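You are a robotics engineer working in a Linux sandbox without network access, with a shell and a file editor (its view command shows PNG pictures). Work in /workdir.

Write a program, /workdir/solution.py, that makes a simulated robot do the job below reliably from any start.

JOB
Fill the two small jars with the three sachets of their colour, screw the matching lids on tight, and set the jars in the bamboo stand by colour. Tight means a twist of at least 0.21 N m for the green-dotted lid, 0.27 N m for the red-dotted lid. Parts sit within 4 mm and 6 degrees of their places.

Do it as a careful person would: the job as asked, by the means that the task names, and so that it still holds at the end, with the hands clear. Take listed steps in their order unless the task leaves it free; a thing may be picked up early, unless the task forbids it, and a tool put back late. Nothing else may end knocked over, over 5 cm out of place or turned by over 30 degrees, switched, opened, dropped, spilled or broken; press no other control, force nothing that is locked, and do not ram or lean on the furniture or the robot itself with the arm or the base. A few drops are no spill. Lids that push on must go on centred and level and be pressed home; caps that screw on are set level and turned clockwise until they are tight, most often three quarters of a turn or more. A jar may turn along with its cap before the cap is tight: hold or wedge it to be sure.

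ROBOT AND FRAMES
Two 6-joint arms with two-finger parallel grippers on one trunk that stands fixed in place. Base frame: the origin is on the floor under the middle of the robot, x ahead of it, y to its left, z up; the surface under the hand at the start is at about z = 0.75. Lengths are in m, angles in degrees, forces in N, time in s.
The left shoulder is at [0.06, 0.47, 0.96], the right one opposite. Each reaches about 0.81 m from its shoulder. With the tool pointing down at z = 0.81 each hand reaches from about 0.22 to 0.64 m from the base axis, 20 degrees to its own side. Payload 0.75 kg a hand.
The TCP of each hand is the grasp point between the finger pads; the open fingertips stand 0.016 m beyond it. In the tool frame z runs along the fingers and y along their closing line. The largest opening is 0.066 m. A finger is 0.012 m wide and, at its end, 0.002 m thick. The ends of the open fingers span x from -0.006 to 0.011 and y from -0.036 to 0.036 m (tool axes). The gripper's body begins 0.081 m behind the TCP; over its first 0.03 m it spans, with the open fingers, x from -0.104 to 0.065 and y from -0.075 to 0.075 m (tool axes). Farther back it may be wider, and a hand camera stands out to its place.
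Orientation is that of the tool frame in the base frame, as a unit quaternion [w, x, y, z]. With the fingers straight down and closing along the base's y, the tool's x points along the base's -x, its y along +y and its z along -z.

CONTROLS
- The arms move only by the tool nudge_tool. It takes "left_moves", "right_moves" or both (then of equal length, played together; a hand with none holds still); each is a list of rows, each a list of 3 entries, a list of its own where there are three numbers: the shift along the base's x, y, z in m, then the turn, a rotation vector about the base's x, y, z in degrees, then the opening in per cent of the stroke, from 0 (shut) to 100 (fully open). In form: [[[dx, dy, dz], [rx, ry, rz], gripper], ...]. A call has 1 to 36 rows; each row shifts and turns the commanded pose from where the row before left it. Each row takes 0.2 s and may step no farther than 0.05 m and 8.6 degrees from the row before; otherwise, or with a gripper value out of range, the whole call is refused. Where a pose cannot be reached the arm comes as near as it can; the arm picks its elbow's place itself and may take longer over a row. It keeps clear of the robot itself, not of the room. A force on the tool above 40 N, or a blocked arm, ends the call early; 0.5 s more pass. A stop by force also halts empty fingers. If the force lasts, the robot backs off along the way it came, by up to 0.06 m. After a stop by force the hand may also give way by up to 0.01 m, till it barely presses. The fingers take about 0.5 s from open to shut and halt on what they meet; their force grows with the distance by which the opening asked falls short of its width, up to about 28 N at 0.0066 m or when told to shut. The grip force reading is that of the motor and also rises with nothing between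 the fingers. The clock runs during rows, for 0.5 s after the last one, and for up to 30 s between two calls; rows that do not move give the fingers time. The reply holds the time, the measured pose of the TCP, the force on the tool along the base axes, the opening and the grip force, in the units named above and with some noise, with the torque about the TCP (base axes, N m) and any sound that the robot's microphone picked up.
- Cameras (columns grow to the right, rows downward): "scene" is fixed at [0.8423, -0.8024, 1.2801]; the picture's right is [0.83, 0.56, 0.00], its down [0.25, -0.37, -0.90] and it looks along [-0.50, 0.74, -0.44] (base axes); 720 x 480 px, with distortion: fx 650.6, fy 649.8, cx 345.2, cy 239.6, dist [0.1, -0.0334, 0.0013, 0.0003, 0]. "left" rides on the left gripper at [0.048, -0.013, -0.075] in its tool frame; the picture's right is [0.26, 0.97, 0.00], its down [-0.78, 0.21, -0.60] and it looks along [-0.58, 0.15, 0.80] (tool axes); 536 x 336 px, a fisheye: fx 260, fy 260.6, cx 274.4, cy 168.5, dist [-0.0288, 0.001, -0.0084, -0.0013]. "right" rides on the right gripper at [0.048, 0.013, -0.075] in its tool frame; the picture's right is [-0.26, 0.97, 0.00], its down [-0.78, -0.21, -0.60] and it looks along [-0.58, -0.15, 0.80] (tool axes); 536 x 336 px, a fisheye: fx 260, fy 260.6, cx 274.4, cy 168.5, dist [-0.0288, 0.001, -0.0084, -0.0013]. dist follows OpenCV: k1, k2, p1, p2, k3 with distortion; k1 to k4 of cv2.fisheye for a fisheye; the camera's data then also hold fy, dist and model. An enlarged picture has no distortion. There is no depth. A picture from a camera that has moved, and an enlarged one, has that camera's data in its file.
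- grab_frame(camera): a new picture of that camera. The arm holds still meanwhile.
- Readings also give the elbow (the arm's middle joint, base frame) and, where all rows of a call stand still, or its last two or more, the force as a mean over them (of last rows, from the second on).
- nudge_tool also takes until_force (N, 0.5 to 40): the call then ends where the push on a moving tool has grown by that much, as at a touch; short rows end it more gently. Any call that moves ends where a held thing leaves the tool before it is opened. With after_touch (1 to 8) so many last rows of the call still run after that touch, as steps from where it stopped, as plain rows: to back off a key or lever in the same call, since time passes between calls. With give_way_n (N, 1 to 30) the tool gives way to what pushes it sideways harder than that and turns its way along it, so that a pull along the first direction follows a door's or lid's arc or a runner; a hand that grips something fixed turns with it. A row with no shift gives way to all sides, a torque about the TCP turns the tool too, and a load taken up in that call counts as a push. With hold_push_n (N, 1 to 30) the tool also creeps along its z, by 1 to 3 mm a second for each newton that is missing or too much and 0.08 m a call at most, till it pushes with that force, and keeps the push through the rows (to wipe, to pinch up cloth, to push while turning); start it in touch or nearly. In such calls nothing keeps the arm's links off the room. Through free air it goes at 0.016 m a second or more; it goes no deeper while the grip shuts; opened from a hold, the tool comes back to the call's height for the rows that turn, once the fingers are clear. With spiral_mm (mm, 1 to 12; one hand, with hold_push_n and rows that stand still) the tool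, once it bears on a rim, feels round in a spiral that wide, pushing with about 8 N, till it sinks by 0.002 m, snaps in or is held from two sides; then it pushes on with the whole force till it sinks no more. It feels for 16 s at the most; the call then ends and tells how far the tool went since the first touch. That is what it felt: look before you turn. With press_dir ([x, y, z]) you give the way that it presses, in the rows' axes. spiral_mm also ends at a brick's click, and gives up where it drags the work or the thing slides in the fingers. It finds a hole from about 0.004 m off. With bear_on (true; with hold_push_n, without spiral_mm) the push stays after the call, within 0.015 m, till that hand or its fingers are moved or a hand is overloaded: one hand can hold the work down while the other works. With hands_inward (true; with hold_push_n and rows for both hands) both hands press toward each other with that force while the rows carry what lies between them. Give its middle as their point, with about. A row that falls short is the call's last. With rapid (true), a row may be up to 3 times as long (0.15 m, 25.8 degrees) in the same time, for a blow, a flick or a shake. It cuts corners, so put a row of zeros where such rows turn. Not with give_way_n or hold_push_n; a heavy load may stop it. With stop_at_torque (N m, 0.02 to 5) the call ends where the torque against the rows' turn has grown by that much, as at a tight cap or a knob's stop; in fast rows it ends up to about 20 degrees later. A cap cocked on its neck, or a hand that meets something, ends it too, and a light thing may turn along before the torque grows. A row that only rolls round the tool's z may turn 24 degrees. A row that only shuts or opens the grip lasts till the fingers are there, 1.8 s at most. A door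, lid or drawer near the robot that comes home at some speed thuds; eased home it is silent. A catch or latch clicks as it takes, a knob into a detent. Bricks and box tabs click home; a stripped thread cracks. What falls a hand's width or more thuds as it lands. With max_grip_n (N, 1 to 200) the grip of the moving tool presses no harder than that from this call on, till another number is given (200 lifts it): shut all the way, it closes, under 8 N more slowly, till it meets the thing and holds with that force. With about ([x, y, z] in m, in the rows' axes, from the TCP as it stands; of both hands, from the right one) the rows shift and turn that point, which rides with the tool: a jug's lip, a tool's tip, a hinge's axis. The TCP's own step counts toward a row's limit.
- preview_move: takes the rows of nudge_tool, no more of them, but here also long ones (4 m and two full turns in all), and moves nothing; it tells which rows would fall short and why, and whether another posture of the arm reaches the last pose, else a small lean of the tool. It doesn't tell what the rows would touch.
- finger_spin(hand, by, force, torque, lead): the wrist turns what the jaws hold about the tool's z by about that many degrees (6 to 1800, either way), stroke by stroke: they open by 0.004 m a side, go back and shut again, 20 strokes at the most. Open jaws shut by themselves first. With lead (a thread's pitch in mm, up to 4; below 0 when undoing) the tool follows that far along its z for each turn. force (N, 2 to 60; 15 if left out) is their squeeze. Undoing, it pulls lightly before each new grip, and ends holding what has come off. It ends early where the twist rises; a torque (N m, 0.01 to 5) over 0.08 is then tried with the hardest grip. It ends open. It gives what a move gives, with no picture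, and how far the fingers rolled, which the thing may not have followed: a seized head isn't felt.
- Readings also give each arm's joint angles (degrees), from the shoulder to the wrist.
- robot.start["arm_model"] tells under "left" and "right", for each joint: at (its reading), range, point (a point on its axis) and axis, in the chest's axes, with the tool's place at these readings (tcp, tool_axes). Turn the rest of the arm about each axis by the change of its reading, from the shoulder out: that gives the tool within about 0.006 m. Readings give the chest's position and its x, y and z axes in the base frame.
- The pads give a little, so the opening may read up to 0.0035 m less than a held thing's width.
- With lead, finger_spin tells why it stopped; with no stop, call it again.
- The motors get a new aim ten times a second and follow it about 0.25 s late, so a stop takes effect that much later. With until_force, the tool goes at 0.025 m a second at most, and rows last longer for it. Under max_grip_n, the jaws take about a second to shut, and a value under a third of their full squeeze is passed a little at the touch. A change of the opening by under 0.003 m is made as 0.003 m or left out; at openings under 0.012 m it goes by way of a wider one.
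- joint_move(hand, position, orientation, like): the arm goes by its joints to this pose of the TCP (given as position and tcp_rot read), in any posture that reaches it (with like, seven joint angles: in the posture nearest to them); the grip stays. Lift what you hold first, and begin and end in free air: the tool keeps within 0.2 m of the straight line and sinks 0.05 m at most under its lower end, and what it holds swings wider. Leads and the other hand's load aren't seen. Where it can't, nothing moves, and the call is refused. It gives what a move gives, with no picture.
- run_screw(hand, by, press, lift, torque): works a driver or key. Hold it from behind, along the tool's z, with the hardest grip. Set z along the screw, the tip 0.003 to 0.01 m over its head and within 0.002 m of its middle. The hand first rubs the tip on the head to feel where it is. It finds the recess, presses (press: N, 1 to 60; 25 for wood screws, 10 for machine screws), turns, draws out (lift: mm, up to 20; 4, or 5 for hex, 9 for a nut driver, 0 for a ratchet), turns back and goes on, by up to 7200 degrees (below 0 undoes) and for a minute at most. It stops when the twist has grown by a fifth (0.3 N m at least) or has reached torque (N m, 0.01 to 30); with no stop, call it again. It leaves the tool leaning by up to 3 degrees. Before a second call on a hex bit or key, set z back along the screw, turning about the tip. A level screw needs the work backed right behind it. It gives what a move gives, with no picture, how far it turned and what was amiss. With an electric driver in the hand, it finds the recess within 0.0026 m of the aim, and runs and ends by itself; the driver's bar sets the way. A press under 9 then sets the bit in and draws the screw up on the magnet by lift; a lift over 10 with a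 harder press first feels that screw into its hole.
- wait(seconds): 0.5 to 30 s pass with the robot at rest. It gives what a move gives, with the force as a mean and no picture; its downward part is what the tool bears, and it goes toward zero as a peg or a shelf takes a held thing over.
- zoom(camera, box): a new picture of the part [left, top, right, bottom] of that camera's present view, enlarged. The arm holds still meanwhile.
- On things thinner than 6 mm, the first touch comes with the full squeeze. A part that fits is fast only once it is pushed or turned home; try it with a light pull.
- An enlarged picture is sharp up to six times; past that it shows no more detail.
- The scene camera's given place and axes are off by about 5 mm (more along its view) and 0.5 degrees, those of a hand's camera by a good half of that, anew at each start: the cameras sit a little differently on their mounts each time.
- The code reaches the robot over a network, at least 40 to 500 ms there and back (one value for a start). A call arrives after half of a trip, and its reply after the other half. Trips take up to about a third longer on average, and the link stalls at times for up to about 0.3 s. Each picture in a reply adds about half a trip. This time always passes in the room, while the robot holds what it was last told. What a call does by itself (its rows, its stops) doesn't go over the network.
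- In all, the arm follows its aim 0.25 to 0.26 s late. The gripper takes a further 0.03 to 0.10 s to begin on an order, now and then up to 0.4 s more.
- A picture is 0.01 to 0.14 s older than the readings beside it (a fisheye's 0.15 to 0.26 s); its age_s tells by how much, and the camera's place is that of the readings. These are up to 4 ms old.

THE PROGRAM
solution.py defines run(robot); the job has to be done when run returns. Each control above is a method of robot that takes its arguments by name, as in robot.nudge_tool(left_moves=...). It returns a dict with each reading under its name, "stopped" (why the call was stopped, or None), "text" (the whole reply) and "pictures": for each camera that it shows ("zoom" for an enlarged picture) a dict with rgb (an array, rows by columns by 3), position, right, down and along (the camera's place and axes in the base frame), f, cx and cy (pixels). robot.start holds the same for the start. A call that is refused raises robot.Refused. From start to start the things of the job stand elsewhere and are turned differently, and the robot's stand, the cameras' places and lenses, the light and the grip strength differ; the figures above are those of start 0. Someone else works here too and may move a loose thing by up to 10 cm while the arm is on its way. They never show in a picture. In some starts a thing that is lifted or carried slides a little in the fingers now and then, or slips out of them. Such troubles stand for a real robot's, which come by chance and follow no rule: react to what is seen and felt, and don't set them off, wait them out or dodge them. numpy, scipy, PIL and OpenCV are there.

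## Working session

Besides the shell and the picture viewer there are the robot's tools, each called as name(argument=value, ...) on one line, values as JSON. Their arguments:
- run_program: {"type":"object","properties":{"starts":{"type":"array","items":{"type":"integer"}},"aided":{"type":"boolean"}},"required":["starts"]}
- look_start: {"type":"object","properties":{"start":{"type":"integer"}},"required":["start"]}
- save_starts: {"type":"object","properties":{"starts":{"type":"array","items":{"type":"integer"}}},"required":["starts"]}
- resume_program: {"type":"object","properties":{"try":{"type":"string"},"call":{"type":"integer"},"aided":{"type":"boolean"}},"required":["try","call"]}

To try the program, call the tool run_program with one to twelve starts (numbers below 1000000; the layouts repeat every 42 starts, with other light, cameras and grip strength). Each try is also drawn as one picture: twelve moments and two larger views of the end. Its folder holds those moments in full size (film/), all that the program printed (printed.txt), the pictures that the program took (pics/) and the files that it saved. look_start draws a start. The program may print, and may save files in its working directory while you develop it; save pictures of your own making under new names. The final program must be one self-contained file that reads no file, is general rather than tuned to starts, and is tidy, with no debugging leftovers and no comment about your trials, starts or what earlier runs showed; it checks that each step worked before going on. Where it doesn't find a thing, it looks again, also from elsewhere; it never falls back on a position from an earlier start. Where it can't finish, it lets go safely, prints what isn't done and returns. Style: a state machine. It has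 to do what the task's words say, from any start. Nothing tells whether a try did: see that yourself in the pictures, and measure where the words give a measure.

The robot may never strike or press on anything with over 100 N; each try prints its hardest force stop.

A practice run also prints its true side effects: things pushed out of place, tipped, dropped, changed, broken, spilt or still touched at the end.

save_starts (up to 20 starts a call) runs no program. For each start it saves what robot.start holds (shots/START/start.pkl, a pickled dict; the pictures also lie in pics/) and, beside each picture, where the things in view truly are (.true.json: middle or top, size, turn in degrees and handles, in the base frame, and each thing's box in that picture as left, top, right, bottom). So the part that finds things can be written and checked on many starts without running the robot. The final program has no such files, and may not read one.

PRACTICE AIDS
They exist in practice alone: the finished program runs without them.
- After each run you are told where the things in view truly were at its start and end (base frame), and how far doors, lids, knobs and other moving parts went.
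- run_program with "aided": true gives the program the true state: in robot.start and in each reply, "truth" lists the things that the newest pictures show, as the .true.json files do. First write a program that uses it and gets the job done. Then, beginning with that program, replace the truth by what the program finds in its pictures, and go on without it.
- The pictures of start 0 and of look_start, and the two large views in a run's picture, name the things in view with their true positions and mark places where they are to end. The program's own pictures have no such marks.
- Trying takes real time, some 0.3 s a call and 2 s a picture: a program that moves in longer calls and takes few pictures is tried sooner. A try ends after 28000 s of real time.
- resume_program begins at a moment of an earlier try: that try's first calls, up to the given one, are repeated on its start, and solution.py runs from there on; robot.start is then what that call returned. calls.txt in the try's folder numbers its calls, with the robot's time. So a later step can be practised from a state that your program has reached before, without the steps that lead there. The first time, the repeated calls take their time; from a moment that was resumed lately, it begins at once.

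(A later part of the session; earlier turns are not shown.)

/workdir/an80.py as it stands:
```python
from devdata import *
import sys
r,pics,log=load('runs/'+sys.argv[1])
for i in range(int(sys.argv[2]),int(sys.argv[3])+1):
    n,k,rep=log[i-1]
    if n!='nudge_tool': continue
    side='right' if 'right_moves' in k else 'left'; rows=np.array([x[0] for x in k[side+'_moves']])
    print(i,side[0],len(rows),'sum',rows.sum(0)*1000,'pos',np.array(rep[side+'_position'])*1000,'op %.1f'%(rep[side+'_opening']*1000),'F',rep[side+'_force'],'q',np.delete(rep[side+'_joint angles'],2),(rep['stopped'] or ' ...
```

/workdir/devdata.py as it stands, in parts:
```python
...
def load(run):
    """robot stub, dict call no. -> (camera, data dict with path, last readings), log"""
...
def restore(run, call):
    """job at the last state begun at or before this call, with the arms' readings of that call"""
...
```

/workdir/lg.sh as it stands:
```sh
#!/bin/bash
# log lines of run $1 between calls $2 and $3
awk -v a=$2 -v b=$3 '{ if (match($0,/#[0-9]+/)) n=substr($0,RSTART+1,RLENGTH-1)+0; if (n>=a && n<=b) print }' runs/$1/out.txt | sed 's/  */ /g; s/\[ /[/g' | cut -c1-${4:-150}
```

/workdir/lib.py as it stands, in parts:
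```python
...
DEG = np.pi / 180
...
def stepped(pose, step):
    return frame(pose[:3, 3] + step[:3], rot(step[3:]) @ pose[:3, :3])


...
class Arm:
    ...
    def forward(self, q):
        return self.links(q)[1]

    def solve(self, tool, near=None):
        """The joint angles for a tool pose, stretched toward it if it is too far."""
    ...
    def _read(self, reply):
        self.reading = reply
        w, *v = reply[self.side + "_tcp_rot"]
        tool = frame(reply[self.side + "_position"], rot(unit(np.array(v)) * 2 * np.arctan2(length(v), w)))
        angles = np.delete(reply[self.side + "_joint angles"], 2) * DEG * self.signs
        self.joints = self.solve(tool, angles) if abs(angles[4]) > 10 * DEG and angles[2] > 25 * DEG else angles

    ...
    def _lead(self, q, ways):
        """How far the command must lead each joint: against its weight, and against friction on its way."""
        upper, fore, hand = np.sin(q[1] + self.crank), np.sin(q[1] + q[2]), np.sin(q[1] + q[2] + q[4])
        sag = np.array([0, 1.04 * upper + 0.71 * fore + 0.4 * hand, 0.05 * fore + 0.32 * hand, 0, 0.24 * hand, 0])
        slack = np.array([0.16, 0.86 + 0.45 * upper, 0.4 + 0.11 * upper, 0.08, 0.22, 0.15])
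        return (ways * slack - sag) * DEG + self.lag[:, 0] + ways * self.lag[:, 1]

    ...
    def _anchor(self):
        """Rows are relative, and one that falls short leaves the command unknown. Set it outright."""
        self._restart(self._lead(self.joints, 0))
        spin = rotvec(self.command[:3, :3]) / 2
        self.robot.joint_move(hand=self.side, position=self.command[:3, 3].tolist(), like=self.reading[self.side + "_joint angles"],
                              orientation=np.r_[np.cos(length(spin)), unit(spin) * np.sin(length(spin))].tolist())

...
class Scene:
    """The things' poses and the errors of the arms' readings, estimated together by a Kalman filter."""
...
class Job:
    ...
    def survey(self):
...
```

View /workdir/tmp/m.png

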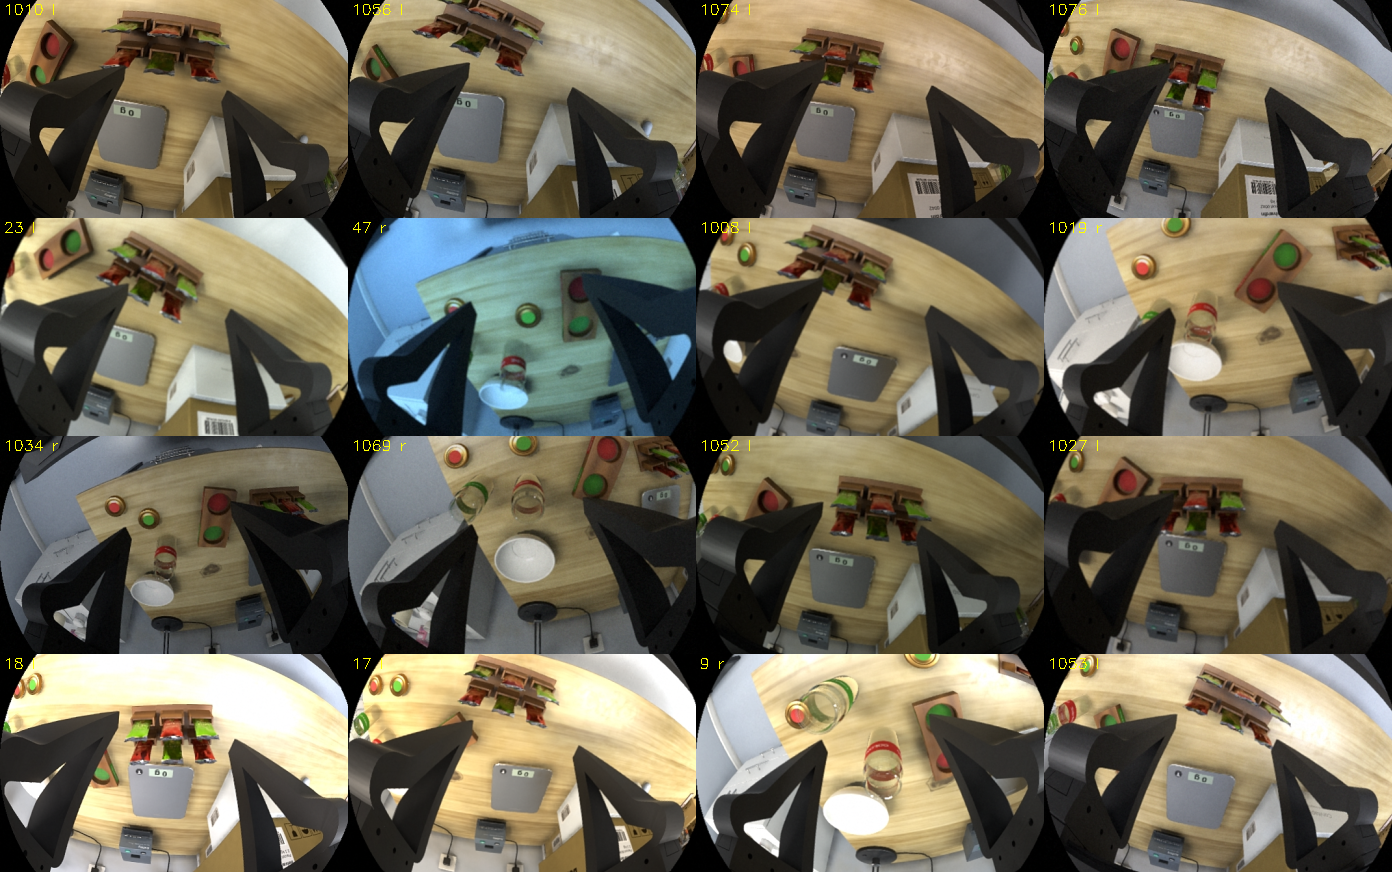

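```bash
cd /workdir && ./lg.sh 032_start42 455 490 220; python3 an80.py 032_start42 462 470; ./lg.sh 032_start42 596 616 220; python3 an80.py 032_start42 606 613
```

```text
 #456 sight r green jar OK cov 0.76 odd 0.8 saw [-0.3 -0.9 -0.2] now [331.2 -150.2 -0. ] y78 t0.0 ERR [0.2 -1.2 -0. ] tilt 0/0.0
 #458 sight r green-dotted lid OK cov 1.00 odd 0.4 saw [-0.2 -0.3 -0. ] now [417.9 -263.2 0.1] y-0 t0.0 ERR [0.9 -1.2 0.1] tilt 0/0.0
 #458 settle r 0 calls [-1. -0.6 0.2] [-0.2 0.1 -0. ] q [30. 26. 105. -0. 49. 16.]
 #459 settle r 1 calls [0.2 0.6 -0.5] [-0.1 0. -0.1] q [30. 31. 105. 0. 43. 16.]
#460 lift_lid green jar t 810 open 56.5 57.3
 #461 touch r [-0.6 0.4 -1.4] [0.1 0.2 -0. ] F [2.9, 1.7, -1.7]
 #462 sight r green-dotted lid OK cov 1.00 odd 0.4 saw [0.4 0. 0.4] now [417.3 -261.6 29.2] y15 t0.4 ERR [0.4 -0.6 0.2] tilt 0/0.4
#462 set_lid green jar t 813 open 56.5 57.3
 #465 sight r green-dotted lid OK cov 1.00 odd 0.2 saw [0.7 -0.7 -0.1] now [332. -150.6 154.5] y-160 t0.2 ERR [0.1 -1.6 0.5] tilt 0/0.2
 #466 settle r 1 calls [0.6 1.1 0.9] [0.3 -0. 0.3] q [50. 16. 97. 0. 65. -150.]
set_lid: the right arm was stopped: stopped in row 7 (left hand): the force on the tool passed its limit at 40 N (the readings are from after the stop); the commanded pose is now the measured one
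 TRUE bamboo jar stand [583. -164. 12.] -24.0 0
 TRUE small jar [330. -150. 68.] -63.0 1
 TRUE slim tea sachet [333. -139. 66.] -16.0 90
 TRUE slim tea sachet [331. -156. 66.] -27.0 90
 TRUE slim tea sachet [335. -150. 66.] -27.0 90
 TRUE small jar [526. -314. 67.] 142.0 0
 TRUE slim tea sachet [528. -312. 65.] -95.0 96
 TRUE slim tea sachet [536. -315. 65.] -95.0 96
 TRUE slim tea sachet [521. -313. 65.] -95.0 95
 TRUE green-dotted lid [331. -149. 134.] 100.0 1
 TRUE red-dotted lid [526. -314. 129.] 38.0 0
 TRUE sachet rack [382. -21. 25.] -97.0 0
#472 recover green jar t 834 open 56.5 57.3
 #473 sight r green-dotted lid OK cov 1.00 odd 0.4 saw [0.8 -0.9 -0. ] now [330.8 -150.9 127. ] y-160 t0.7 ERR [-0.1 -1.8 1. ] tilt 1/0.7
 #476 touch l [-1.8 1.2 -3. ] [0.1 0.2 -0.1] F [1.9, -1.4, -2.2]
#476 find_again green jar t 847 open 65.9 57.3
#478 choose_step green jar t 857 open 65.9 57.3
#478 steady_jar green jar t 857 open 65.9 57.3
 #483 sight l green jar OK cov 0.75 odd 3.1 saw [-1.7 -0.7 0.2] now [330.9 -150.3 -0. ] y78 t0.0 ERR [1.9 -0.3 -0. ] tilt 0/0.0
 #484 settle l 1 calls [-0.7 -0.7 -1. ] [0.1 -0.1 -0.2] q [-63. 48. 98. 17. -50. -4.]
 #488 settle l 4 calls [-0. -0.2 0.7] [0. -0.3 -0.2] q [-64. 54. 85. 18. -43. -6.]
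 #490 sight l green jar OK cov 0.69 odd 0.5 saw [-0.3 -0.2 -0.2] now [330.7 -150.4 -0. ] y78 t0.0 ERR [0.7 -1.3 -0. ] tilt 0/0.0
#490 set_lid green jar t 879 open 56.5 57.3
463 r 36 sum [-65.6  89.1 144.4] pos [ 355.2 -172.9  947.7] op 57.3 F [-8.0, -9.1, -2.0] q [  45.1   14.3   92.9    0.3   72.7 -110.5] 
464 r 13 sum [-24.1  22.3 -20.8] pos [ 330.8 -148.8  923. ] op 57.3 F [-2.6, -2.4, -1.2] q [  49.8   16.    95.4    0.1   68.4 -149.4] 
466 r 5 sum [  0.7   0.8 -12. ] pos [ 332.  -147.2  911.8] op 57.3 F [1.8, 4.3, 1.3] q [  49.8   16.1   97.5    0.2   64.5 -149.8] 
467 r 4 sum [ 0.  -0.4 -0.4] pos [ 332.1 -148.3  911.2] op 57.3 F [-3.0, -3.0, -2.0] q [  49.7   16.1   97.6    0.1   64.4 -149.7] 
468 r 4 sum [-0.4  0.   0.2] pos [ 332.1 -148.2  911.4] op 57.3 F [-3.4, -3.5, -2.1] q [  49.7   16.1   97.6    0.1   64.5 -149.7] 
469 r 4 sum [0.  0.5 0.3] pos [ 331.8 -148.6  911.6] op 57.3 F [-3.7, -5.4, -3.6] q [  49.7   16.1   97.5    0.1   64.7 -149.7] 
470 r 4 sum [-0.4 -0.3  0.1] pos [ 331.7 -148.5  911.7] op 57.3 F [1.0, 2.3, -2.0] q [  49.7   16.1   97.5    0.1   64.7 -149.7] 
 #600 dip 15 calls [-1.2 0. -6.1] [-0.5 0.2 0.2] F [-0.4, 2.2, -3.5]
 #601 sight r red jar OK cov 0.66 odd 0.3 saw [0.2 0.3 -0.4] now [624.7 -185.2 15.8] y27 t0.4 ERR [0.7 -1.7 -0.2] tilt 1/0.4
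 #602 touch r [-0.3 0.2 3.1] [0.2 -0.3 -0. ] F [0.7, -0.3, -2.0]
 #604 touch r [0.1 0.3 4.3] [0.1 -0.5 0. ] F [5.2, 1.2, -2.8]
 #605 sight r red jar OK cov 0.69 odd 1.4 saw [-1.3 -0.2 -1.2] now [625.6 -184.7 6.2] y27 t0.0 ERR [0.6 -1.7 1.2] tilt 0/0.0
#605 choose_step red jar t 1062 open 65.9 65.9
#605 take_jar green jar t 1062 open 65.9 65.9
 #610 sight r stand OK cov 1.00 odd 0.9 saw [-0.7 -0.4 0.9] now [583.3 -165.4 0.2] y-24 t0.0 ERR [1.3 -1.4 0.2] tilt 0/0.0
take_jar: the right arm fell short in row 1 (row 1: joint 6 at its end (1 is at the shoulder); short by 0.007 m and 5.0 degrees)
 TRUE bamboo jar stand [582. -164. 12.] -24.0 0
 TRUE small jar [331. -150. 67.] -64.0 0
 TRUE slim tea sachet [333. -139. 65.] -14.0 91
 TRUE slim tea sachet [331. -157. 65.] -24.0 90
 TRUE slim tea sachet [336. -150. 65.] -24.0 91
 TRUE small jar [625. -183. 72.] 150.0 0
 TRUE slim tea sachet [627. -181. 70.] -86.0 95
 TRUE slim tea sachet [634. -183. 70.] -86.0 96
 TRUE slim tea sachet [619. -184. 70.] -86.0 95
 TRUE green-dotted lid [331. -150. 129.] 100.0 0
 TRUE red-dotted lid [625. -183. 134.] 46.0 0
 TRUE sachet rack [382. -21. 25.] -97.0 0
#614 recover green jar t 1089 open 65.9 65.9
#614 find_again green jar t 1089 open 65.9 65.9
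606 l 25 sum [-265.3  361.8   66.7] pos [ 237.   305.8 1015.1] op 65.9 F [0.5, -1.5, -0.2] q [ 45.9 -21.5 120.4  -3.6  81.4  -2.5] 
607 r 3 sum [0. 0. 0.] pos [ 574.7 -209.1  858.2] op 65.9 F [0.4, -0.7, -0.8] q [ 27.   41.6 111.8   0.5 -58.1   0.1] 
608 r 36 sum [-17.5  26.2 109.1] pos [ 564.  -181.4  969.7] op 65.9 F [-21.2, -13.7, -5.7] q [30.  43.8 40.1 -0.5 86.9  1.1] 
609 r 1 sum [ 0.2 -2.1  8. ] pos [ 563.7 -181.2  971.2] op 65.9 F [-16.8, -7.6, -7.0] q [30.  43.9 39.7 -0.4 87.4  1.1] 
611 r 36 sum [-15.3 -79.7 -55.7] pos [ 550.  -254.7  912.1] op 65.9 F [11.9, 5.9, -4.8] q [  22.4   17.9  114.2  153.6    7.9 -176.3] 
612 r 21 sum [-222.8   66.4  -73.4] pos [ 549.9 -254.8  912.6] op 65.9 F [9.9, 5.7, -4.6] q [  22.4   17.8  114.2  153.5    7.9 -176.2] 
```

```bash
cd /workdir && cat > an95.py <<'E'
import sys,pickle,numpy as np
log=pickle.load(open('runs/%s/log.pkl'%sys.argv[1],'rb'))
for i in range(int(sys.argv[2]),int(sys.argv[3])+1):
    n,k,r=log[i-1]
    if 'left_force' in r: print(i,n,[x for x in k if 'moves' in x],'LF',r['left_force'],'LT',r['left_wrist_torque'],'RF',r['right_force'],'Lpos',r['left_position'],'Lq',r['left_joint angles'])
E
python3 an95.py 032_start42 440 472
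cat > an96.py <<'E'
# largest force reading of the idle / steadying left hand in each run
import sys,glob,pickle,numpy as np
for run in [r for g in sys.argv[1:] for r in sorted(glob.glob('runs/%s*'%g))]:
    log=pickle.load(open(run+'/log.pkl','rb')); S=pickle.load(open(run+'/survey.pkl','rb'))['states']; best={}
    for i,(n,k,r) in enumerate(log):
        if 'left_force' in r:
            st=[s[1] for s in S if s[0]<=i][-1]
            for side in 'left','right':
                f=np.linalg.norm(r[side+'_force'])
                if f>best.get((side[0],st),(0,))[0]: best[side[0],st]=(f,i+1)
    print(run[5:],' '.join('%s:%s=%.0f#%d'%(*k,*v) for k,v in sorted(best.items(),key=lambda x:-x[1][0])[:4]))
E
python3 an96.py 032 031 025
```

```text
440 nudge_tool ['left_moves'] LF [-5.0, 7.3, 5.1] LT [0.36, 0.15, 0.11] RF [1.4, 1.1, -1.0] Lpos [0.2982, -0.0878, 0.8635] Lq [63.4, 40.0, 0.0, 104.1, -15.7, -41.9, 5.5]
441 nudge_tool ['left_moves'] LF [1.0, 0.1, -1.9] LT [0.13, -0.01, 0.0] RF [1.3, 0.6, -0.3] Lpos [0.3045, -0.1081, 0.8501] Lq [63.0, 47.5, 0.0, 97.7, -17.1, -50.0, 4.2]
443 nudge_tool ['left_moves'] LF [-0.9, -0.7, -2.6] LT [-0.35, -0.05, 0.01] RF [0.9, 1.4, -1.5] Lpos [0.3002, -0.1083, 0.8433] Lq [63.2, 48.3, 0.0, 97.7, -17.4, -50.4, 4.5]
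444 nudge_tool ['left_moves'] LF [1.3, -1.0, -1.2] LT [0.24, 0.04, 0.03] RF [1.6, 1.5, -0.9] Lpos [0.3002, -0.1082, 0.8433] Lq [63.2, 48.3, 0.0, 97.7, -17.4, -50.4, 4.5]
445 nudge_tool ['left_moves'] LF [-1.6, 3.9, 1.0] LT [0.1, 0.02, 0.06] RF [0.9, 1.0, 0.1] Lpos [0.3003, -0.1081, 0.8428] Lq [63.2, 48.3, 0.0, 97.7, -17.4, -50.2, 4.4]
446 nudge_tool ['left_moves'] LF [-1.4, 2.4, -1.1] LT [-0.23, -0.04, 0.0] RF [0.7, 1.0, -0.8] Lpos [0.3127, -0.1512, 0.837] Lq [64.3, 54.3, 0.0, 84.7, -17.5, -43.4, 5.9]
447 nudge_tool ['left_moves'] LF [-0.4, 2.4, -1.3] LT [0.14, 0.02, -0.01] RF [1.3, 0.3, -0.1] Lpos [0.3128, -0.1512, 0.8367] Lq [64.3, 54.2, 0.0, 84.7, -17.5, -43.2, 5.9]
448 nudge_tool ['left_moves'] LF [3.1, -4.4, -4.6] LT [-0.25, -0.1, -0.07] RF [1.3, 1.5, -0.6] Lpos [0.3139, -0.1505, 0.8367] Lq [64.4, 54.2, 0.0, 84.8, -16.5, -43.2, 5.6]
449 nudge_tool ['left_moves'] LF [1.6, -2.7, -2.2] LT [-0.07, -0.04, -0.03] RF [1.4, 0.1, -0.3] Lpos [0.3127, -0.1506, 0.8373] Lq [64.3, 54.2, 0.0, 84.8, -17.4, -43.4, 5.7]
450 nudge_tool ['left_moves'] LF [2.0, -3.2, 0.0] LT [-0.06, -0.05, 0.0] RF [0.8, 0.7, -0.1] Lpos [0.3128, -0.1505, 0.8373] Lq [64.3, 54.2, 0.0, 84.9, -17.4, -43.4, 5.8]
452 nudge_tool ['right_moves'] LF [1.0, -2.0, 0.1] LT [-0.02, 0.01, 0.01] RF [1.6, 1.7, 0.0] Lpos [0.3128, -0.1505, 0.8373] Lq [64.3, 54.1, 0.0, 84.9, -17.4, -43.4, 5.8]
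453 nudge_tool ['right_moves'] LF [1.0, -2.6, -0.3] LT [-0.04, -0.01, -0.01] RF [-5.2, -4.6, -5.9] Lpos [0.3127, -0.1504, 0.8373] Lq [64.3, 54.1, 0.0, 84.9, -17.4, -43.4, 5.8]
455 nudge_tool ['right_moves'] LF [0.8, -1.3, -0.3] LT [-0.04, -0.02, -0.02] RF [1.2, 3.6, 1.5] Lpos [0.3127, -0.1503, 0.8373] Lq [64.3, 54.1, 0.0, 84.9, -17.4, -43.4, 5.8]
457 nudge_tool ['right_moves'] LF [1.0, -1.6, 0.4] LT [-0.06, -0.05, 0.0] RF [-4.1, -2.3, -0.4] Lpos [0.3126, -0.1503, 0.8373] Lq [64.3, 54.1, 0.0, 85.0, -17.4, -43.4, 5.8]
459 nudge_tool ['right_moves'] LF [0.3, -0.9, 0.1] LT [-0.03, 0.06, -0.01] RF [-1.7, -1.4, -1.5] Lpos [0.3126, -0.1502, 0.8373] Lq [64.3, 54.1, 0.0, 85.0, -17.4, -43.4, 5.8]
460 nudge_tool ['right_moves'] LF [0.3, -0.6, 0.1] LT [-0.07, -0.02, 0.0] RF [-3.2, -1.0, 0.2] Lpos [0.3126, -0.1502, 0.8373] Lq [64.3, 54.1, 0.0, 85.0, -17.4, -43.4, 5.8]
461 nudge_tool ['right_moves'] LF [0.1, -0.5, 0.7] LT [-0.05, 0.05, -0.02] RF [2.9, 1.7, -1.7] Lpos [0.3126, -0.1502, 0.8373] Lq [64.3, 54.1, 0.0, 85.0, -17.4, -43.4, 5.8]
463 nudge_tool ['right_moves'] LF [0.3, -0.1, -0.6] LT [-0.03, 0.03, -0.03] RF [-8.0, -9.1, -2.0] Lpos [0.3125, -0.1502, 0.8373] Lq [64.3, 54.1, 0.0, 85.0, -17.4, -43.4, 5.8]
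464 nudge_tool ['right_moves'] LF [0.9, 0.6, 1.3] LT [-0.06, -0.02, 0.0] RF [-2.6, -2.4, -1.2] Lpos [0.3125, -0.1502, 0.8373] Lq [64.3, 54.0, 0.0, 85.0, -17.4, -43.4, 5.8]
466 nudge_tool ['right_moves'] LF [0.6, -0.8, 0.3] LT [-0.03, 0.01, 0.0] RF [1.8, 4.3, 1.3] Lpos [0.3125, -0.1501, 0.8373] Lq [64.3, 54.0, 0.0, 85.0, -17.4, -43.4, 5.8]
467 nudge_tool ['right_moves'] LF [0.3, 0.1, 0.1] LT [-0.04, -0.02, -0.02] RF [-3.0, -3.0, -2.0] Lpos [0.3125, -0.1501, 0.8373] Lq [64.3, 54.0, 0.0, 85.0, -17.4, -43.4, 5.8]
468 nudge_tool ['right_moves'] LF [0.7, -0.4, -0.2] LT [-0.06, -0.02, 0.04] RF [-3.4, -3.5, -2.1] Lpos [0.3125, -0.1501, 0.8373] Lq [64.3, 54.0, 0.0, 85.0, -17.4, -43.4, 5.8]
469 nudge_tool ['right_moves'] LF [0.2, 0.0, -0.3] LT [-0.02, 0.0, -0.03] RF [-3.7, -5.4, -3.6] Lpos [0.3125, -0.1501, 0.8373] Lq [64.3, 54.0, 0.0, 85.0, -17.4, -43.4, 5.8]
470 nudge_tool ['right_moves'] LF [0.4, -0.5, -0.9] LT [-0.04, -0.03, 0.02] RF [1.0, 2.3, -2.0] Lpos [0.3125, -0.1501, 0.8373] Lq [64.3, 54.0, 0.0, 85.0, -17.4, -43.3, 5.8]
471 nudge_tool ['right_moves'] LF [-1.0, 0.5, -0.7] LT [-0.4, 0.04, -0.01] RF [-2.0, -1.2, -4.4] Lpos [0.312, -0.1507, 0.8382] Lq [64.4, 54.0, 0.0, 85.0, -17.3, -43.4, 6.1]
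032_start42 r:take_jar=26#608 r:inspect=21#669 l:pick_sachet=17#234 l:survey=16#55
032_start43 r:take_jar=26#557 r:inspect=23#603 r:survey=22#34 r:screw_lid=19#458
032_start44 r:inspect=21#637 r:take_jar=16#592 r:screw_lid=15#496 r:set_lid=15#484
032_start45 r:screw_lid=16#472 l:steady_jar=16#409 r:set_lid=15#433 r:inspect=14#572
032_start46 r:screw_lid=17#481 r:set_lid=16#436 r:take_jar=14#530 l:stand_jar=13#518
032_start47 r:lift_lid=21#309 r:screw_lid=20#319 r:survey=16#46 r:take_jar=16#86
032_start48 l:stand_jar=16#548 l:steady_jar=15#426 r:screw_lid=14#501 r:take_jar=14#560
032_start49 r:take_jar=27#584 r:inspect=22#622 r:set_lid=15#481 r:screw_lid=15#490
032_start50 r:inspect=21#541 r:screw_lid=21#466 r:set_lid=20#409 l:stand_jar=17#494
032_start51 r:inspect=19#602 r:screw_lid=18#483 r:take_jar=17#525 r:pick_lid=15#470
032_start52 r:take_jar=24#589 r:inspect=16#628 r:screw_lid=16#478 r:set_lid=15#461
032_start53 r:inspect=19#569 r:take_jar=18#534 r:screw_lid=17#483 r:set_lid=14#437
031_start11 r:inspect=21#729 l:stand_jar=20#718 r:set_lid=15#304 r:screw_lid=15#504
031_start13 r:take_jar=27#616 l:stand_jar=21#602 r:screw_lid=20#373 r:set_lid=20#356
031_start14 r:inspect=26#611 r:take_jar=24#573 r:set_lid=18#456 r:screw_lid=18#498
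031_start16 r:inspect=18#620 r:screw_lid=17#493 l:stand_jar=16#566 r:set_lid=16#477
031_start17 r:set_lid=23#347 r:inspect=21#622 r:take_jar=20#582 r:screw_lid=18#385
031_start20 r:set_lid=17#440 r:screw_lid=17#376 l:steady_jar=15#418 r:take_jar=13#389
031_start21 r:inspect=28#595 r:take_jar=21#563 r:set_lid=17#426 r:screw_lid=17#438
031_start7 r:take_jar=25#605 r:inspect=18#646 r:set_lid=15#497 r:screw_lid=15#509
025_start28 r:set_lid=19#422 r:screw_lid=19#434 l:pick_sachet=16#115 l:insert_sachet=15#153
025_start29 r:inspect=18#550 r:screw_lid=15#429 r:set_lid=15#409 l:pick_sachet=15#113
025_start30 l:survey=24#153 r:inspect=23#741 l:stand_jar=18#686 r:screw_lid=17#526
025_start31 l:stand_jar=24#491 r:set_lid=16#408 r:inspect=16#539 r:screw_lid=15#321
025_start32 r:inspect=19#531 l:pick_sachet=16#176 r:screw_lid=14#448 r:set_lid=13#272
025_start33 r:inspect=28#561 l:stand_jar=18#509 r:set_lid=17#422 r:screw_lid=15#443
025_start34 r:inspect=25#570 r:take_jar=18#488 r:set_lid=17#422 r:screw_lid=16#333
025_start35 r:inspect=23#537 l:stand_jar=20#519 r:screw_lid=17#439 r:set_lid=15#395
025_start36 r:screw_lid=16#424 r:set_lid=14#263 l:stand_jar=14#462 r:inspect=12#518
025_start37 r:screw_lid=18#339 l:pick_sachet=14#230 r:set_lid=12#290 l:insert_sachet=11#127
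025_start38 r:inspect=22#520 r:take_jar=19#484 r:screw_lid=18#416 l:steady_jar=14#371
025_start39 r:take_jar=22#447 r:screw_lid=15#326 r:set_lid=13#388 l:stand_jar=12#466
```

```bash
cd /workdir && cat > an97.py <<'E'
# joint angles of the commanded rows of a call
import sys
from devdata import *
run,call=sys.argv[1],int(sys.argv[2]); r,pics,log=load('runs/'+run); sc=Scene(r)
name,k,rep=log[call-1]; side=[x for x in k if 'moves' in x][0].split('_')[0]; arm=sc.arms[side=='right']
last=[x for _,_,x in log[:call-1] if 'left_position' in x][-1]; arm._read(last); q=arm.joints; pose=arm.forward(q+arm._lead(q,0))
for c in range(call,int(sys.argv[3])+1):
    for row in log[c-1][1].get(side+'_moves',[]):
        pose=stepped(pose,np.r_[row[0],np.array(row[1])*DEG]); q=arm.solve(pose,q); print(c,q/DEG,row[:2])
    print('   ->',log[c-1][2].get(side+'_joint angles'))
E
python3 an97.py 032_start42 611 612; ./lg.sh 031_start11 680 700; ./lg.sh 031_start14 303 312
```

```text
611 [29.7 40.5 42.2  1.5 81.1 -1.1] [[0.0094, 0.0095, 0.0074], [3.9, -4.1, 2.1]]
611 [29.5 39.6 44.4  3.5 79.  -3.4] [[-0.0023, 0.0047, -0.0017], [1.6, -0.1, 2.2]]
611 [29.4 38.6 46.8  5.8 76.8 -6.1] [[-0.0028, 0.0052, -0.0017], [1.8, -0.2, 2.4]]
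611 [29.1 37.4 49.7  8.5 74.1 -9.1] [[-0.0034, 0.0056, -0.0017], [2.2, -0.3, 2.5]]
611 [ 28.9  36.   53.   11.6  71.  -12.6] [[-0.004, 0.0061, -0.0016], [2.5, -0.6, 2.6]]
611 [ 28.7  34.5  56.7  14.9  67.6 -16.6] [[-0.0046, 0.0061, -0.0014], [2.7, -0.8, 2.6]]
611 [ 28.4  32.8  60.8  18.9  63.7 -21.2] [[-0.0051, 0.0058, -0.0012], [3.1, -1.1, 2.5]]
611 [ 28.2  30.9  65.3  23.   59.5 -25.9] [[-0.0052, 0.0048, -0.0008], [3.1, -1.5, 2.0]]
611 [ 27.9  29.1  69.8  27.3  55.4 -31. ] [[-0.005, 0.0033, -0.0006], [3.0, -1.7, 1.6]]
611 [ 27.7  27.2  74.4  31.5  51.2 -35.9] [[-0.0046, 0.0016, -0.0006], [2.7, -1.9, 0.9]]
611 [ 27.4  25.4  78.8  35.7  47.1 -40.9] [[-0.0041, -0.0004, -0.0008], [2.3, -2.0, 0.4]]
611 [ 27.2  23.7  82.8  39.6  43.4 -45.5] [[-0.0034, -0.002, -0.0011], [1.8, -1.9, -0.1]]
611 [ 27.   22.1  86.7  43.3  39.9 -49.9] [[-0.003, -0.0034, -0.0014], [1.4, -1.9, -0.5]]
611 [ 26.8  20.8  90.   46.5  36.9 -53.6] [[-0.0024, -0.0043, -0.0017], [0.9, -1.6, -0.7]]
611 [ 26.6  19.6  92.8  49.4  34.4 -56.9] [[-0.0022, -0.0046, -0.0019], [0.6, -1.3, -0.8]]
611 [ 26.5  18.6  95.3  51.8  32.2 -59.8] [[-0.0018, -0.0047, -0.0019], [0.3, -1.2, -0.8]]
611 [ 26.4  17.7  97.4  53.9  30.2 -62.2] [[-0.0017, -0.0047, -0.002], [0.1, -1.0, -0.8]]
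611 [ 26.3  16.8  99.5  56.1  28.3 -64.7] [[-0.0017, -0.0048, -0.002], [0.1, -0.9, -0.9]]
611 [ 26.   16.7 100.7  53.4  25.5 -63. ] [[0.0046, -0.0109, -0.0083], [-2.1, -0.9, -2.2]]
611 [ 25.9  16.6 102.   50.6  22.4 -61.2] [[0.0045, -0.0109, -0.0073], [-2.1, -1.2, -2.1]]
611 [ 25.6  16.5 103.4  48.   19.3 -59.8] [[0.0045, -0.0115, -0.0068], [-2.0, -1.4, -2.0]]
611 [ 25.3  16.3 105.   45.8  15.6 -58.9] [[0.0047, -0.0123, -0.0062], [-2.0, -1.9, -2.1]]
611 [ 25.   16.2 106.8  44.1  11.5 -58.6] [[0.0047, -0.0127, -0.0053], [-2.0, -2.3, -2.0]]
611 [ 24.7  16.1 108.7  45.8   7.1 -61.9] [[0.0044, -0.0127, -0.0042], [-1.8, -2.7, -1.8]]
611 [ 24.6  16.  109.4  49.6   5.5 -66.3] [[0.0014, -0.0043, -0.0011], [-0.6, -1.1, -0.5]]
611 [ 24.5  16.  110.1  55.9   3.9 -73.2] [[0.0012, -0.004, -0.0008], [-0.6, -1.1, -0.5]]
611 [ 24.3  15.9 110.9  75.6   2.7 -93.5] [[0.0012, -0.0037, -0.0007], [-0.4, -1.1, -0.3]]
611 [  24.2   15.9  111.7  120.9    2.1 -139.4] [[0.001, -0.0037, -0.0005], [-0.5, -1.3, -0.4]]
611 [  24.    15.9  112.4  155.2    3.  -174.5] [[0.0009, -0.0033, -0.0003], [-0.4, -1.2, -0.2]]
611 [  23.9   15.8  113.2  170.2    4.4 -190. ] [[0.0007, -0.003, -0.0001], [-0.3, -1.2, -0.2]]
611 [  23.7   15.8  114.1  177.2    6.4 -197.7] [[0.0005, -0.0028, 0.0001], [-0.3, -1.4, -0.1]]
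611 [  23.6   15.7  114.9  179.7    8.2 -200.9] [[0.0002, -0.0024, 0.0002], [-0.2, -1.3, 0.0]]
611 [  23.4   15.7  115.7  180.    10.1 -202. ] [[0.0, -0.002, 0.0004], [-0.2, -1.3, 0.2]]
611 [  23.3   15.7  116.6  180.    12.3 -202.6] [[-0.0003, -0.0015, 0.0005], [-0.0, -1.4, 0.2]]
611 [  23.1   15.6  117.5  179.    14.4 -202.4] [[-0.0006, -0.0012, 0.0007], [-0.0, -1.4, 0.4]]
611 [  23.    15.6  118.4  178.2   16.5 -202.3] [[-0.001, -0.0006, 0.0007], [0.1, -1.3, 0.4]]
   -> [22.4, 17.9, 0.0, 114.2, 153.6, 7.9, -176.3]
612 [  22.5   15.5  121.1  173.2   23.  -199.6] [[-0.0053, 0.0007, 0.0026], [0.8, -3.8, 2.2]]
612 [  22.    15.4  123.7  167.4   29.5 -196. ] [[-0.0091, 0.0046, 0.0026], [1.6, -3.2, 3.2]]
612 [  21.6   15.3  126.5  161.6   36.1 -192.3] [[-0.0133, 0.0075, 0.0022], [2.2, -2.5, 4.0]]
612 [  21.1   15.3  129.   155.3   42.4 -188.1] [[-0.017, 0.0093, 0.0016], [2.7, -1.5, 4.8]]
612 [  20.8   15.2  131.5  149.8   48.2 -184.4] [[-0.0201, 0.0098, 0.001], [2.9, -0.6, 5.0]]
612 [  20.4   15.2  133.8  144.3   53.8 -180.6] [[-0.022, 0.0091, 0.0007], [3.1, 0.3, 5.2]]
612 [  20.2   15.1  135.9  139.3   58.8 -177.3] [[-0.0229, 0.0078, 0.0007], [2.9, 0.9, 5.1]]
612 [  20.    15.   137.9  134.8   63.3 -174.1] [[-0.0226, 0.0062, 0.0008], [2.7, 1.5, 4.8]]
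612 [  19.8   14.9  139.7  130.8   67.3 -171.3] [[-0.0217, 0.0045, 0.001], [2.5, 1.8, 4.4]]
612 [  19.6   14.9  141.2  127.2   71.  -168.8] [[-0.0202, 0.0031, 0.0012], [2.3, 1.9, 4.1]]
612 [  19.5   14.9  142.6  124.    74.2 -166.6] [[-0.0187, 0.0019, 0.0016], [2.0, 2.0, 3.7]]
612 [  19.4   14.8  143.9  121.2   77.1 -164.5] [[-0.0177, 0.0009, 0.0017], [1.8, 2.1, 3.4]]
612 [  19.3   14.7  145.2  118.3   79.9 -162.5] [[-0.0172, 0.0002, 0.0021], [1.7, 2.2, 3.4]]
612 [  19.3   19.5  144.2  119.2   81.2 -165.4] [[0.0044, 0.0009, -0.0196], [-0.3, 0.6, -0.4]]
612 [  19.3   24.5  143.6  119.9   83.5 -169.3] [[0.0007, -0.0002, -0.0202], [0.1, -0.0, -0.2]]
612 [  19.3   30.7  142.4  120.5   86.  -173.6] [[0.0007, -0.0002, -0.0249], [0.0, -0.0, -0.2]]
612 [  19.3   35.7  141.1  120.9   87.8 -176.8] [[0.0004, -0.0002, -0.0203], [0.0, -0.0, -0.2]]
612 [  19.3   38.8  140.2  121.    88.9 -178.7] [[0.0003, -0.0001, -0.0126], [0.0, -0.1, -0.1]]
612 [  19.3   38.8  140.2  121.    88.9 -178.7] [[-0.0, 0.0, -0.0], [0.0, 0.0, -0.0]]
612 [  19.3   38.8  140.2  121.    88.9 -178.7] [[-0.0, 0.0, -0.0], [0.0, 0.0, -0.0]]
612 [  19.5   37.8  140.6  121.    88.8 -178.6] [[-0.0015, 0.0006, 0.0044], [0.1, -0.3, 0.2]]
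   -> [22.4, 17.8, 0.0, 114.2, 153.5, 7.9, -176.2]
 #680 sight r green jar OK cov 0.61 odd 1.5 saw [0.6 0.4 -1.2] now [438.4 -59.1 6.1] y69 t0.0 ERR [2.4 -1. 1.1] tilt 0/0.0
#680 choose_step green jar t 1228 open 66.1 66.1
#680 take_jar red jar t 1228 open 66.1 66.1
take_jar: the left arm fell short in row 14 (row 14: joint 4, 6 at its end (1 is at the shoulder); short by 0.023 m and 5.0 degrees)
 TRUE bamboo jar stand [463. -95. 12.] -53.0 0
 TRUE small jar [436. -58. 72.] -78.0 0
 TRUE slim tea sachet [441. -51. 70.] -39.0 96
 TRUE slim tea sachet [430. -65. 70.] -41.0 91
 TRUE slim tea sachet [434. -55. 70.] -39.0 96
 TRUE small jar [524. -313. 67.] 158.0 0
 TRUE slim tea sachet [525. -317. 65.] -125.0 94
 TRUE slim tea sachet [533. -318. 65.] -125.0 94
 TRUE slim tea sachet [518. -311. 65.] -125.0 92
 TRUE green-dotted lid [436. -58. 134.] 76.0 0
 TRUE red-dotted lid [524. -313. 129.] 8.0 0
 TRUE sachet rack [372. 140. 25.] -79.0 0
#683 recover red jar t 1232 open 66.1 66.1
#683 find_again red jar t 1232 open 66.1 66.1
 #688 sight r red jar OK cov 0.88 odd 0.7 saw [-1.4 0.2 0.6] now [526.5 -314.7 -0.1] y-9 t0.0 ERR [2.5 -1.7 -0.1] tilt 0/0.0
 #691 sight r rack OK cov 1.00 odd 0.7 saw [-1.5 -1.2 0.9] now [373.9 138.6 0. ] y-79 t0.0 ERR [1.9 -1.4 0. ] tilt 0/0.0
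 #692 sight r stand OK cov 0.87 odd 1.0 saw [0.4 0.2 1. ] now [463.9 -97. 0. ] y-53 t0.0 ERR [0.9 -2. 0. ] tilt 0/0.0
#693 choose_step red jar t 1256 open 66.1 66.1
#693 take_jar red jar t 1256 open 66.1 66.1
 #696 sight r stand OK cov 0.98 odd 1.2 saw [2.3 0.7 0.5] now [465. -96.4 0. ] y-53 t0.0 ERR [2. -1.4 0. ] tilt 0/0.0
 #699 sight r red jar OK cov 0.80 odd 1.0 saw [0.5 1.1 0.5] now [526.6 -314.5 -0.1] y-9 t0.0 ERR [2.6 -1.6 -0.1] tilt 0/0.0
 #700 settle r 1 calls [0.5 0.4 1.3] [0.1 -0.3 -0. ] q [25. 38. 139. 16. -81. 2.]
 #303 sight r green jar OK cov 0.62 odd 0.7 saw [0.5 -1. -0.3] now [285.8 -44.3 -0.1] y90 t0.0 ERR [-3.2 -1.3 -0.1] tilt 0/0.0
#303 choose_step green jar t 523 open 19.9 65.9
#303 steady_jar green jar t 523 open 19.9 65.9
steady_jar: the right arm fell short in row 24 (row 24: the arm can't take that pose from this posture; short by 0.005 m and 2.0 degrees)
 TRUE bamboo jar stand [535. -8. 12.] -171.0 0
 TRUE small jar [289. -43. 67.] -48.0 0
 TRUE slim tea sachet [291. -35. 65.] -14.0 96
 TRUE slim tea sachet [287. -52. 65.] -14.0 93
 TRUE slim tea sachet [292. -43. 65.] -14.0 96
 TRUE small jar [545. -312. 67.] 54.0 0
 TRUE slim tea sachet [551. -315. 65.] -92.0 92
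 TRUE slim tea sachet [559. -312. 65.] -92.0 92
 TRUE slim tea sachet [544. -315. 65.] -92.0 92
 TRUE green-dotted lid [374. -143. 8.] -98.0 0
 TRUE red-dotted lid [349. -226. 8.] -86.0 0
 TRUE sachet rack [352. 229. 25.] -91.0 0
#306 recover green jar t 529 open 19.9 65.9
#306 find_again green jar t 529 open 19.9 65.9
 #309 sight r red jar OK cov 0.89 odd 0.6 saw [-0.8 -0.5 0.1] now [540.7 -313.8 0.1] y18 t0.0 ERR [-4.3 -1.8 0.1] tilt 0/0.0
 #312 sight r green-dotted lid OK cov 1.00 odd 0.7 saw [0.4 -0.5 0.6] now [370.3 -144.8 0. ] y-1 t0.0 ERR [-3.7 -1.8 0. ] tilt 0/0.0
```

```bash
cd /workdir && python3 an97.py 031_start11 681 681 | head -24; python3 an97.py 031_start14 304 304 | sed -n 12,40p; cat > an98.py <<'E'
import sys
from devdata import *
for run,call in (('031_start11',680),('031_start14',303),('032_start42',605),('032_start43',500),('032_start44',500)):
    job,pics,log=restore(run,call); print(run,[np.round(a.lag[:,0]/DEG,2).tolist() for a in job.scene.arms])
for run in ('031_start11','031_start14','032_start42'):
    log=pickle.load(open('runs/%s/log.pkl'%run,'rb'))
    for i,(n,k,r) in enumerate(log):
        if n=='joint_move': print(run,i+1,k,'\n   ',r['time_s']-log[i-1][2]['time_s'],r[k['hand']+'_joint angles'],r[k['hand']+'_position'],r['text'][:200].replace('\n',' '))
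E
python3 an98.py
```

```text
681 [ -56.5    3.1  125.5  105.7   -1.1 -105.5] [[-0.0029, 0.004, 0.0045], [0.2, -0.1, -0.4]]
681 [ -56.2    2.7  125.6  138.4   -1.  -138.2] [[0.0023, 0.0032, 0.001], [0.3, -0.1, 0.6]]
681 [ -56.3    2.4  125.6  168.1   -1.4 -168. ] [[0.0001, 0.002, 0.0006], [0.4, 0.0, 0.3]]
681 [ -56.2    2.1  125.7  175.4   -2.1 -175.3] [[-0.0001, 0.0022, 0.0003], [0.4, 0.2, 0.2]]
681 [ -56.1    1.7  125.8  174.1   -2.8 -174.2] [[-0.0013, 0.0015, 0.0003], [0.3, 0.4, 0.0]]
681 [ -56.1    1.4  125.9  172.    -3.6 -172.1] [[-0.0015, 0.0014, 0.0002], [0.3, 0.4, -0.1]]
681 [ -56.1    1.   125.9  167.    -4.2 -167.2] [[-0.0024, 0.0006, 0.0005], [0.1, 0.5, -0.3]]
681 [ -56.     0.2  126.1  170.3   -6.1 -170.9] [[-0.0017, 0.0045, 0.0013], [0.7, 0.9, 0.4]]
681 [ -55.8   -0.7  126.2  172.5   -7.8 -173.2] [[-0.0017, 0.0046, 0.0014], [0.8, 0.6, 0.2]]
681 [ -55.7   -1.6  126.3  174.8   -9.6 -175.6] [[-0.0016, 0.0048, 0.0014], [0.9, 0.6, 0.3]]
681 [ -55.5   -2.6  126.4  175.9  -11.8 -177. ] [[-0.0022, 0.0055, 0.0018], [1.0, 0.8, 0.3]]
681 [ -55.3   -3.6  126.5  176.6  -14.  -177.8] [[-0.0021, 0.0057, 0.0017], [1.0, 0.8, 0.3]]
681 [ -55.2   -4.7  126.6  177.4  -16.1 -178.6] [[-0.0022, 0.0058, 0.0018], [1.0, 0.7, 0.3]]
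681 [ -54.5   -8.1  126.6  178.7  -24.3 -180.5] [[-0.0081, 0.0211, 0.0064], [3.8, 2.9, 1.2]]
681 [ -53.6  -11.5  125.5  179.1  -33.6 -181.5] [[-0.0072, 0.0211, 0.0127], [3.7, 3.0, 1.4]]
681 [ -52.4  -14.7  124.7  179.4  -43.5 -182. ] [[-0.0102, 0.0263, 0.0084], [4.7, 3.6, 1.4]]
681 [ -51.1  -17.3  123.6  179.5  -53.1 -182.2] [[-0.0104, 0.0261, 0.0087], [4.7, 3.7, 1.4]]
681 [ -49.7  -19.3  122.7  179.9  -61.6 -182.3] [[-0.0093, 0.0245, 0.0082], [4.4, 3.2, 1.3]]
681 [ -48.4  -20.8  121.7  180.1  -68.7 -182.4] [[-0.0083, 0.0208, 0.0072], [3.7, 3.0, 1.4]]
681 [ -47.2  -21.9  121.1  180.3  -74.2 -181.7] [[-0.0069, 0.017, 0.0059], [3.0, 2.3, 0.4]]
681 [ -46.3  -22.6  120.6  180.6  -78.6 -181.4] [[-0.0056, 0.0135, 0.0049], [2.5, 1.9, 0.7]]
681 [ -45.4  -23.2  120.2  180.8  -82.1 -181.2] [[-0.0047, 0.0116, 0.0041], [2.0, 1.6, 0.7]]
681 [ -45.4  -23.2  120.2  180.8  -82.1 -181.2] [[-0.0, 0.0, 0.0], [0.0, 0.0, -0.0]]
681 [ -45.4  -23.2  120.2  180.8  -82.1 -181.2] [[-0.0, 0.0, 0.0], [0.0, 0.0, -0.0]]
304 [ 39.   10.3 130.7 -51.  -45.9  19. ] [[0.0106, -0.0029, 0.001], [-2.2, -0.8, -3.0]]
304 [ 39.3   9.  130.3 -49.  -41.1  18.2] [[0.0108, -0.0042, 0.0013], [-2.3, -0.6, -3.4]]
304 [ 39.5   7.7 129.8 -47.  -35.9  17.4] [[0.0108, -0.0056, 0.0018], [-2.5, -0.5, -3.5]]
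304 [ 39.8   6.2 129.2 -45.  -30.3  16.6] [[0.0104, -0.0072, 0.0021], [-2.7, -0.2, -3.7]]
304 [ 40.1   4.6 128.7 -42.6 -24.4  15.7] [[0.0093, -0.0087, 0.0024], [-2.7, 0.2, -3.9]]
304 [ 40.5   3.  128.1 -40.4 -18.1  14.8] [[0.0079, -0.0102, 0.0026], [-2.9, 0.5, -3.9]]
304 [ 40.8   1.3 127.4 -38.3 -11.7  14.4] [[0.0059, -0.0116, 0.0027], [-2.8, 1.0, -3.9]]
304 [ 40.9   0.7 127.2 -37.6  -9.4  14.1] [[0.0015, -0.0041, 0.0009], [-1.0, 0.4, -1.3]]
304 [ 41.    0.2 127.1 -36.2  -7.3  13.2] [[0.0012, -0.0042, 0.0009], [-0.9, 0.4, -1.3]]
304 [ 41.2  -0.4 126.8 -34.9  -4.9  12.4] [[0.0008, -0.0043, 0.0009], [-1.0, 0.5, -1.3]]
304 [ 41.2  -1.  126.6 -35.9  -2.7  14. ] [[0.0006, -0.0044, 0.0009], [-0.9, 0.6, -1.2]]
304 [ 41.4  -1.6 126.4 -32.3  -0.3  11. ] [[0.0003, -0.0044, 0.0009], [-1.0, 0.6, -1.3]]
304 [ 41.5  -2.2 126.2 -31.8   1.9  11. ] [[-0.0001, -0.0044, 0.0008], [-0.9, 0.7, -1.2]]
304 [ 41.6  -2.8 126.  -30.3   4.2  10. ] [[-0.0004, -0.0045, 0.0009], [-0.9, 0.7, -1.1]]
304 [ 41.8  -3.4 125.8 -31.    6.4  11.3] [[-0.0007, -0.0045, 0.0008], [-0.9, 0.7, -1.2]]
304 [ 41.9  -4.  125.6 -30.    8.7  10.8] [[-0.001, -0.0045, 0.0008], [-0.9, 0.8, -1.1]]
304 [ 42.   -4.6 125.3 -28.3  11.1   9.6] [[-0.0013, -0.0044, 0.0009], [-0.9, 0.9, -1.0]]
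304 [ 42.1  -5.2 125.1 -27.7  13.3   9.6] [[-0.0016, -0.0044, 0.0008], [-0.8, 0.9, -1.1]]
304 [ 42.3  -5.8 124.9 -27.   15.7   9.4] [[-0.002, -0.0044, 0.0008], [-0.9, 0.9, -1.0]]
304 [ 42.6  -7.5 124.3 -24.5  22.3   8.5] [[-0.0074, -0.0127, 0.0023], [-2.4, 2.9, -2.7]]
304 [ 43.   -9.2 123.6 -22.   28.9   7.4] [[-0.0098, -0.0119, 0.0025], [-2.3, 3.2, -2.3]]
304 [ 43.3 -10.8 123.  -19.7  35.1   6.7] [[-0.0114, -0.0109, 0.0025], [-2.0, 3.3, -2.0]]
304 [ 43.7 -12.4 122.4 -17.4  41.2   5.7] [[-0.0128, -0.0099, 0.0028], [-1.9, 3.4, -1.5]]
304 [ 43.9 -13.8 122.  -15.3  46.7   5. ] [[-0.0134, -0.0089, 0.003], [-1.6, 3.3, -1.2]]
304 [ 44.2 -15.2 121.4 -13.2  52.    4.1] [[-0.0138, -0.0078, 0.0033], [-1.5, 3.3, -0.8]]
   -> [41.3, 0.5, 0.0, 127.4, -30.0, -0.3, 9.1]
031_start11 [[-0.2, -0.19, 0.69, -0.46, -0.46, 0.46], [-0.1, -0.08, 0.31, 0.05, -0.16, -0.07]]
031_start14 [[0.03, -0.22, 0.03, -0.15, -0.0, 0.24], [-0.17, -0.3, 0.23, -0.17, -0.1, 0.17]]
032_start42 [[-0.05, -0.01, -0.29, 0.89, -0.1, -0.66], [-0.27, 1.67, 0.08, -0.93, -3.16, 0.51]]
032_start43 [[-0.12, -0.04, 0.33, -0.25, -0.22, 0.08], [-0.08, -0.49, 0.31, 0.04, -0.22, -0.04]]
032_start44 [[-0.05, -0.01, 0.4, -0.21, 0.0, 0.24], [-0.05, -0.1, 0.2, -0.04, -0.19, -0.06]]
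031_start11 682 {'hand': 'left', 'position': [0.2972564627827338, 0.12303135565614537, 0.9463163141887884], 'like': [54.7, -2.7, 0.0, 127.2, 5.2, 15.7, -5.0], 'orientation': [0.3072684467618308, 0.4355878008867508, 0.8279978905365651, -0.1739794890503317]} 
    1.099999999999909 [54.8, -2.8, 0.0, 127.5, 6.2, 15.4, -6.3] [0.2971, 0.1239, 0.9386] time_s: 1233.0 left_position: [0.2971, 0.1239, 0.9386] left_tcp_rot: [0.298, 0.438, 0.831, -0.168] left_force: [3.3, -5.7, -0.8] left_wrist_torque: [-0.2, -0.25, 0.0] left_opening: 0.0661 left_grasp_f
031_start14 305 {'hand': 'right', 'position': [0.4039659711431737, -0.1680634681114877, 0.9654657580367694], 'like': [41.3, 0.5, 0.0, 127.4, -30.0, -0.3, 9.1], 'orientation': [0.44696365229965257, -0.4599441946882967, 0.7628445862962692, 0.08211557984915743]} 
    0.8999999999999773 [41.2, 0.4, 0.0, 127.4, -29.1, -0.4, 7.9] [0.4035, -0.1679, 0.9543] time_s: 529.9 left_position: [0.2315, 0.2964, 1.0197] left_tcp_rot: [0.006, 0.381, 0.924, -0.005] left_force: [0.4, 0.1, 0.3] left_wrist_torque: [0.01, 0.0, 0.0] left_opening: 0.0199 left_grasp_force:
032_start42 613 {'hand': 'right', 'position': [0.5496541214811272, -0.25817070648859075, 0.9145659232641783], 'like': [22.4, 17.8, 0.0, 114.2, 153.5, 7.9, -176.2], 'orientation': [0.4534962195383268, -0.3541500520096394, 0.8176993773914755, 0.016930674517245538]} 
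    0.900000000000091 [22.3, 17.8, 0.0, 114.2, 150.3, 5.4, -173.4] [0.5468, -0.2598, 0.9057] time_s: 1089.5 left_position: [0.2369, 0.3064, 1.0151] left_tcp_rot: [0.008, 0.412, 0.911, 0.03] left_force: [-0.7, -0.6, -0.5] left_wrist_torque: [-0.01, -0.02, 0.02] left_opening: 0.0659 left_grasp_
```

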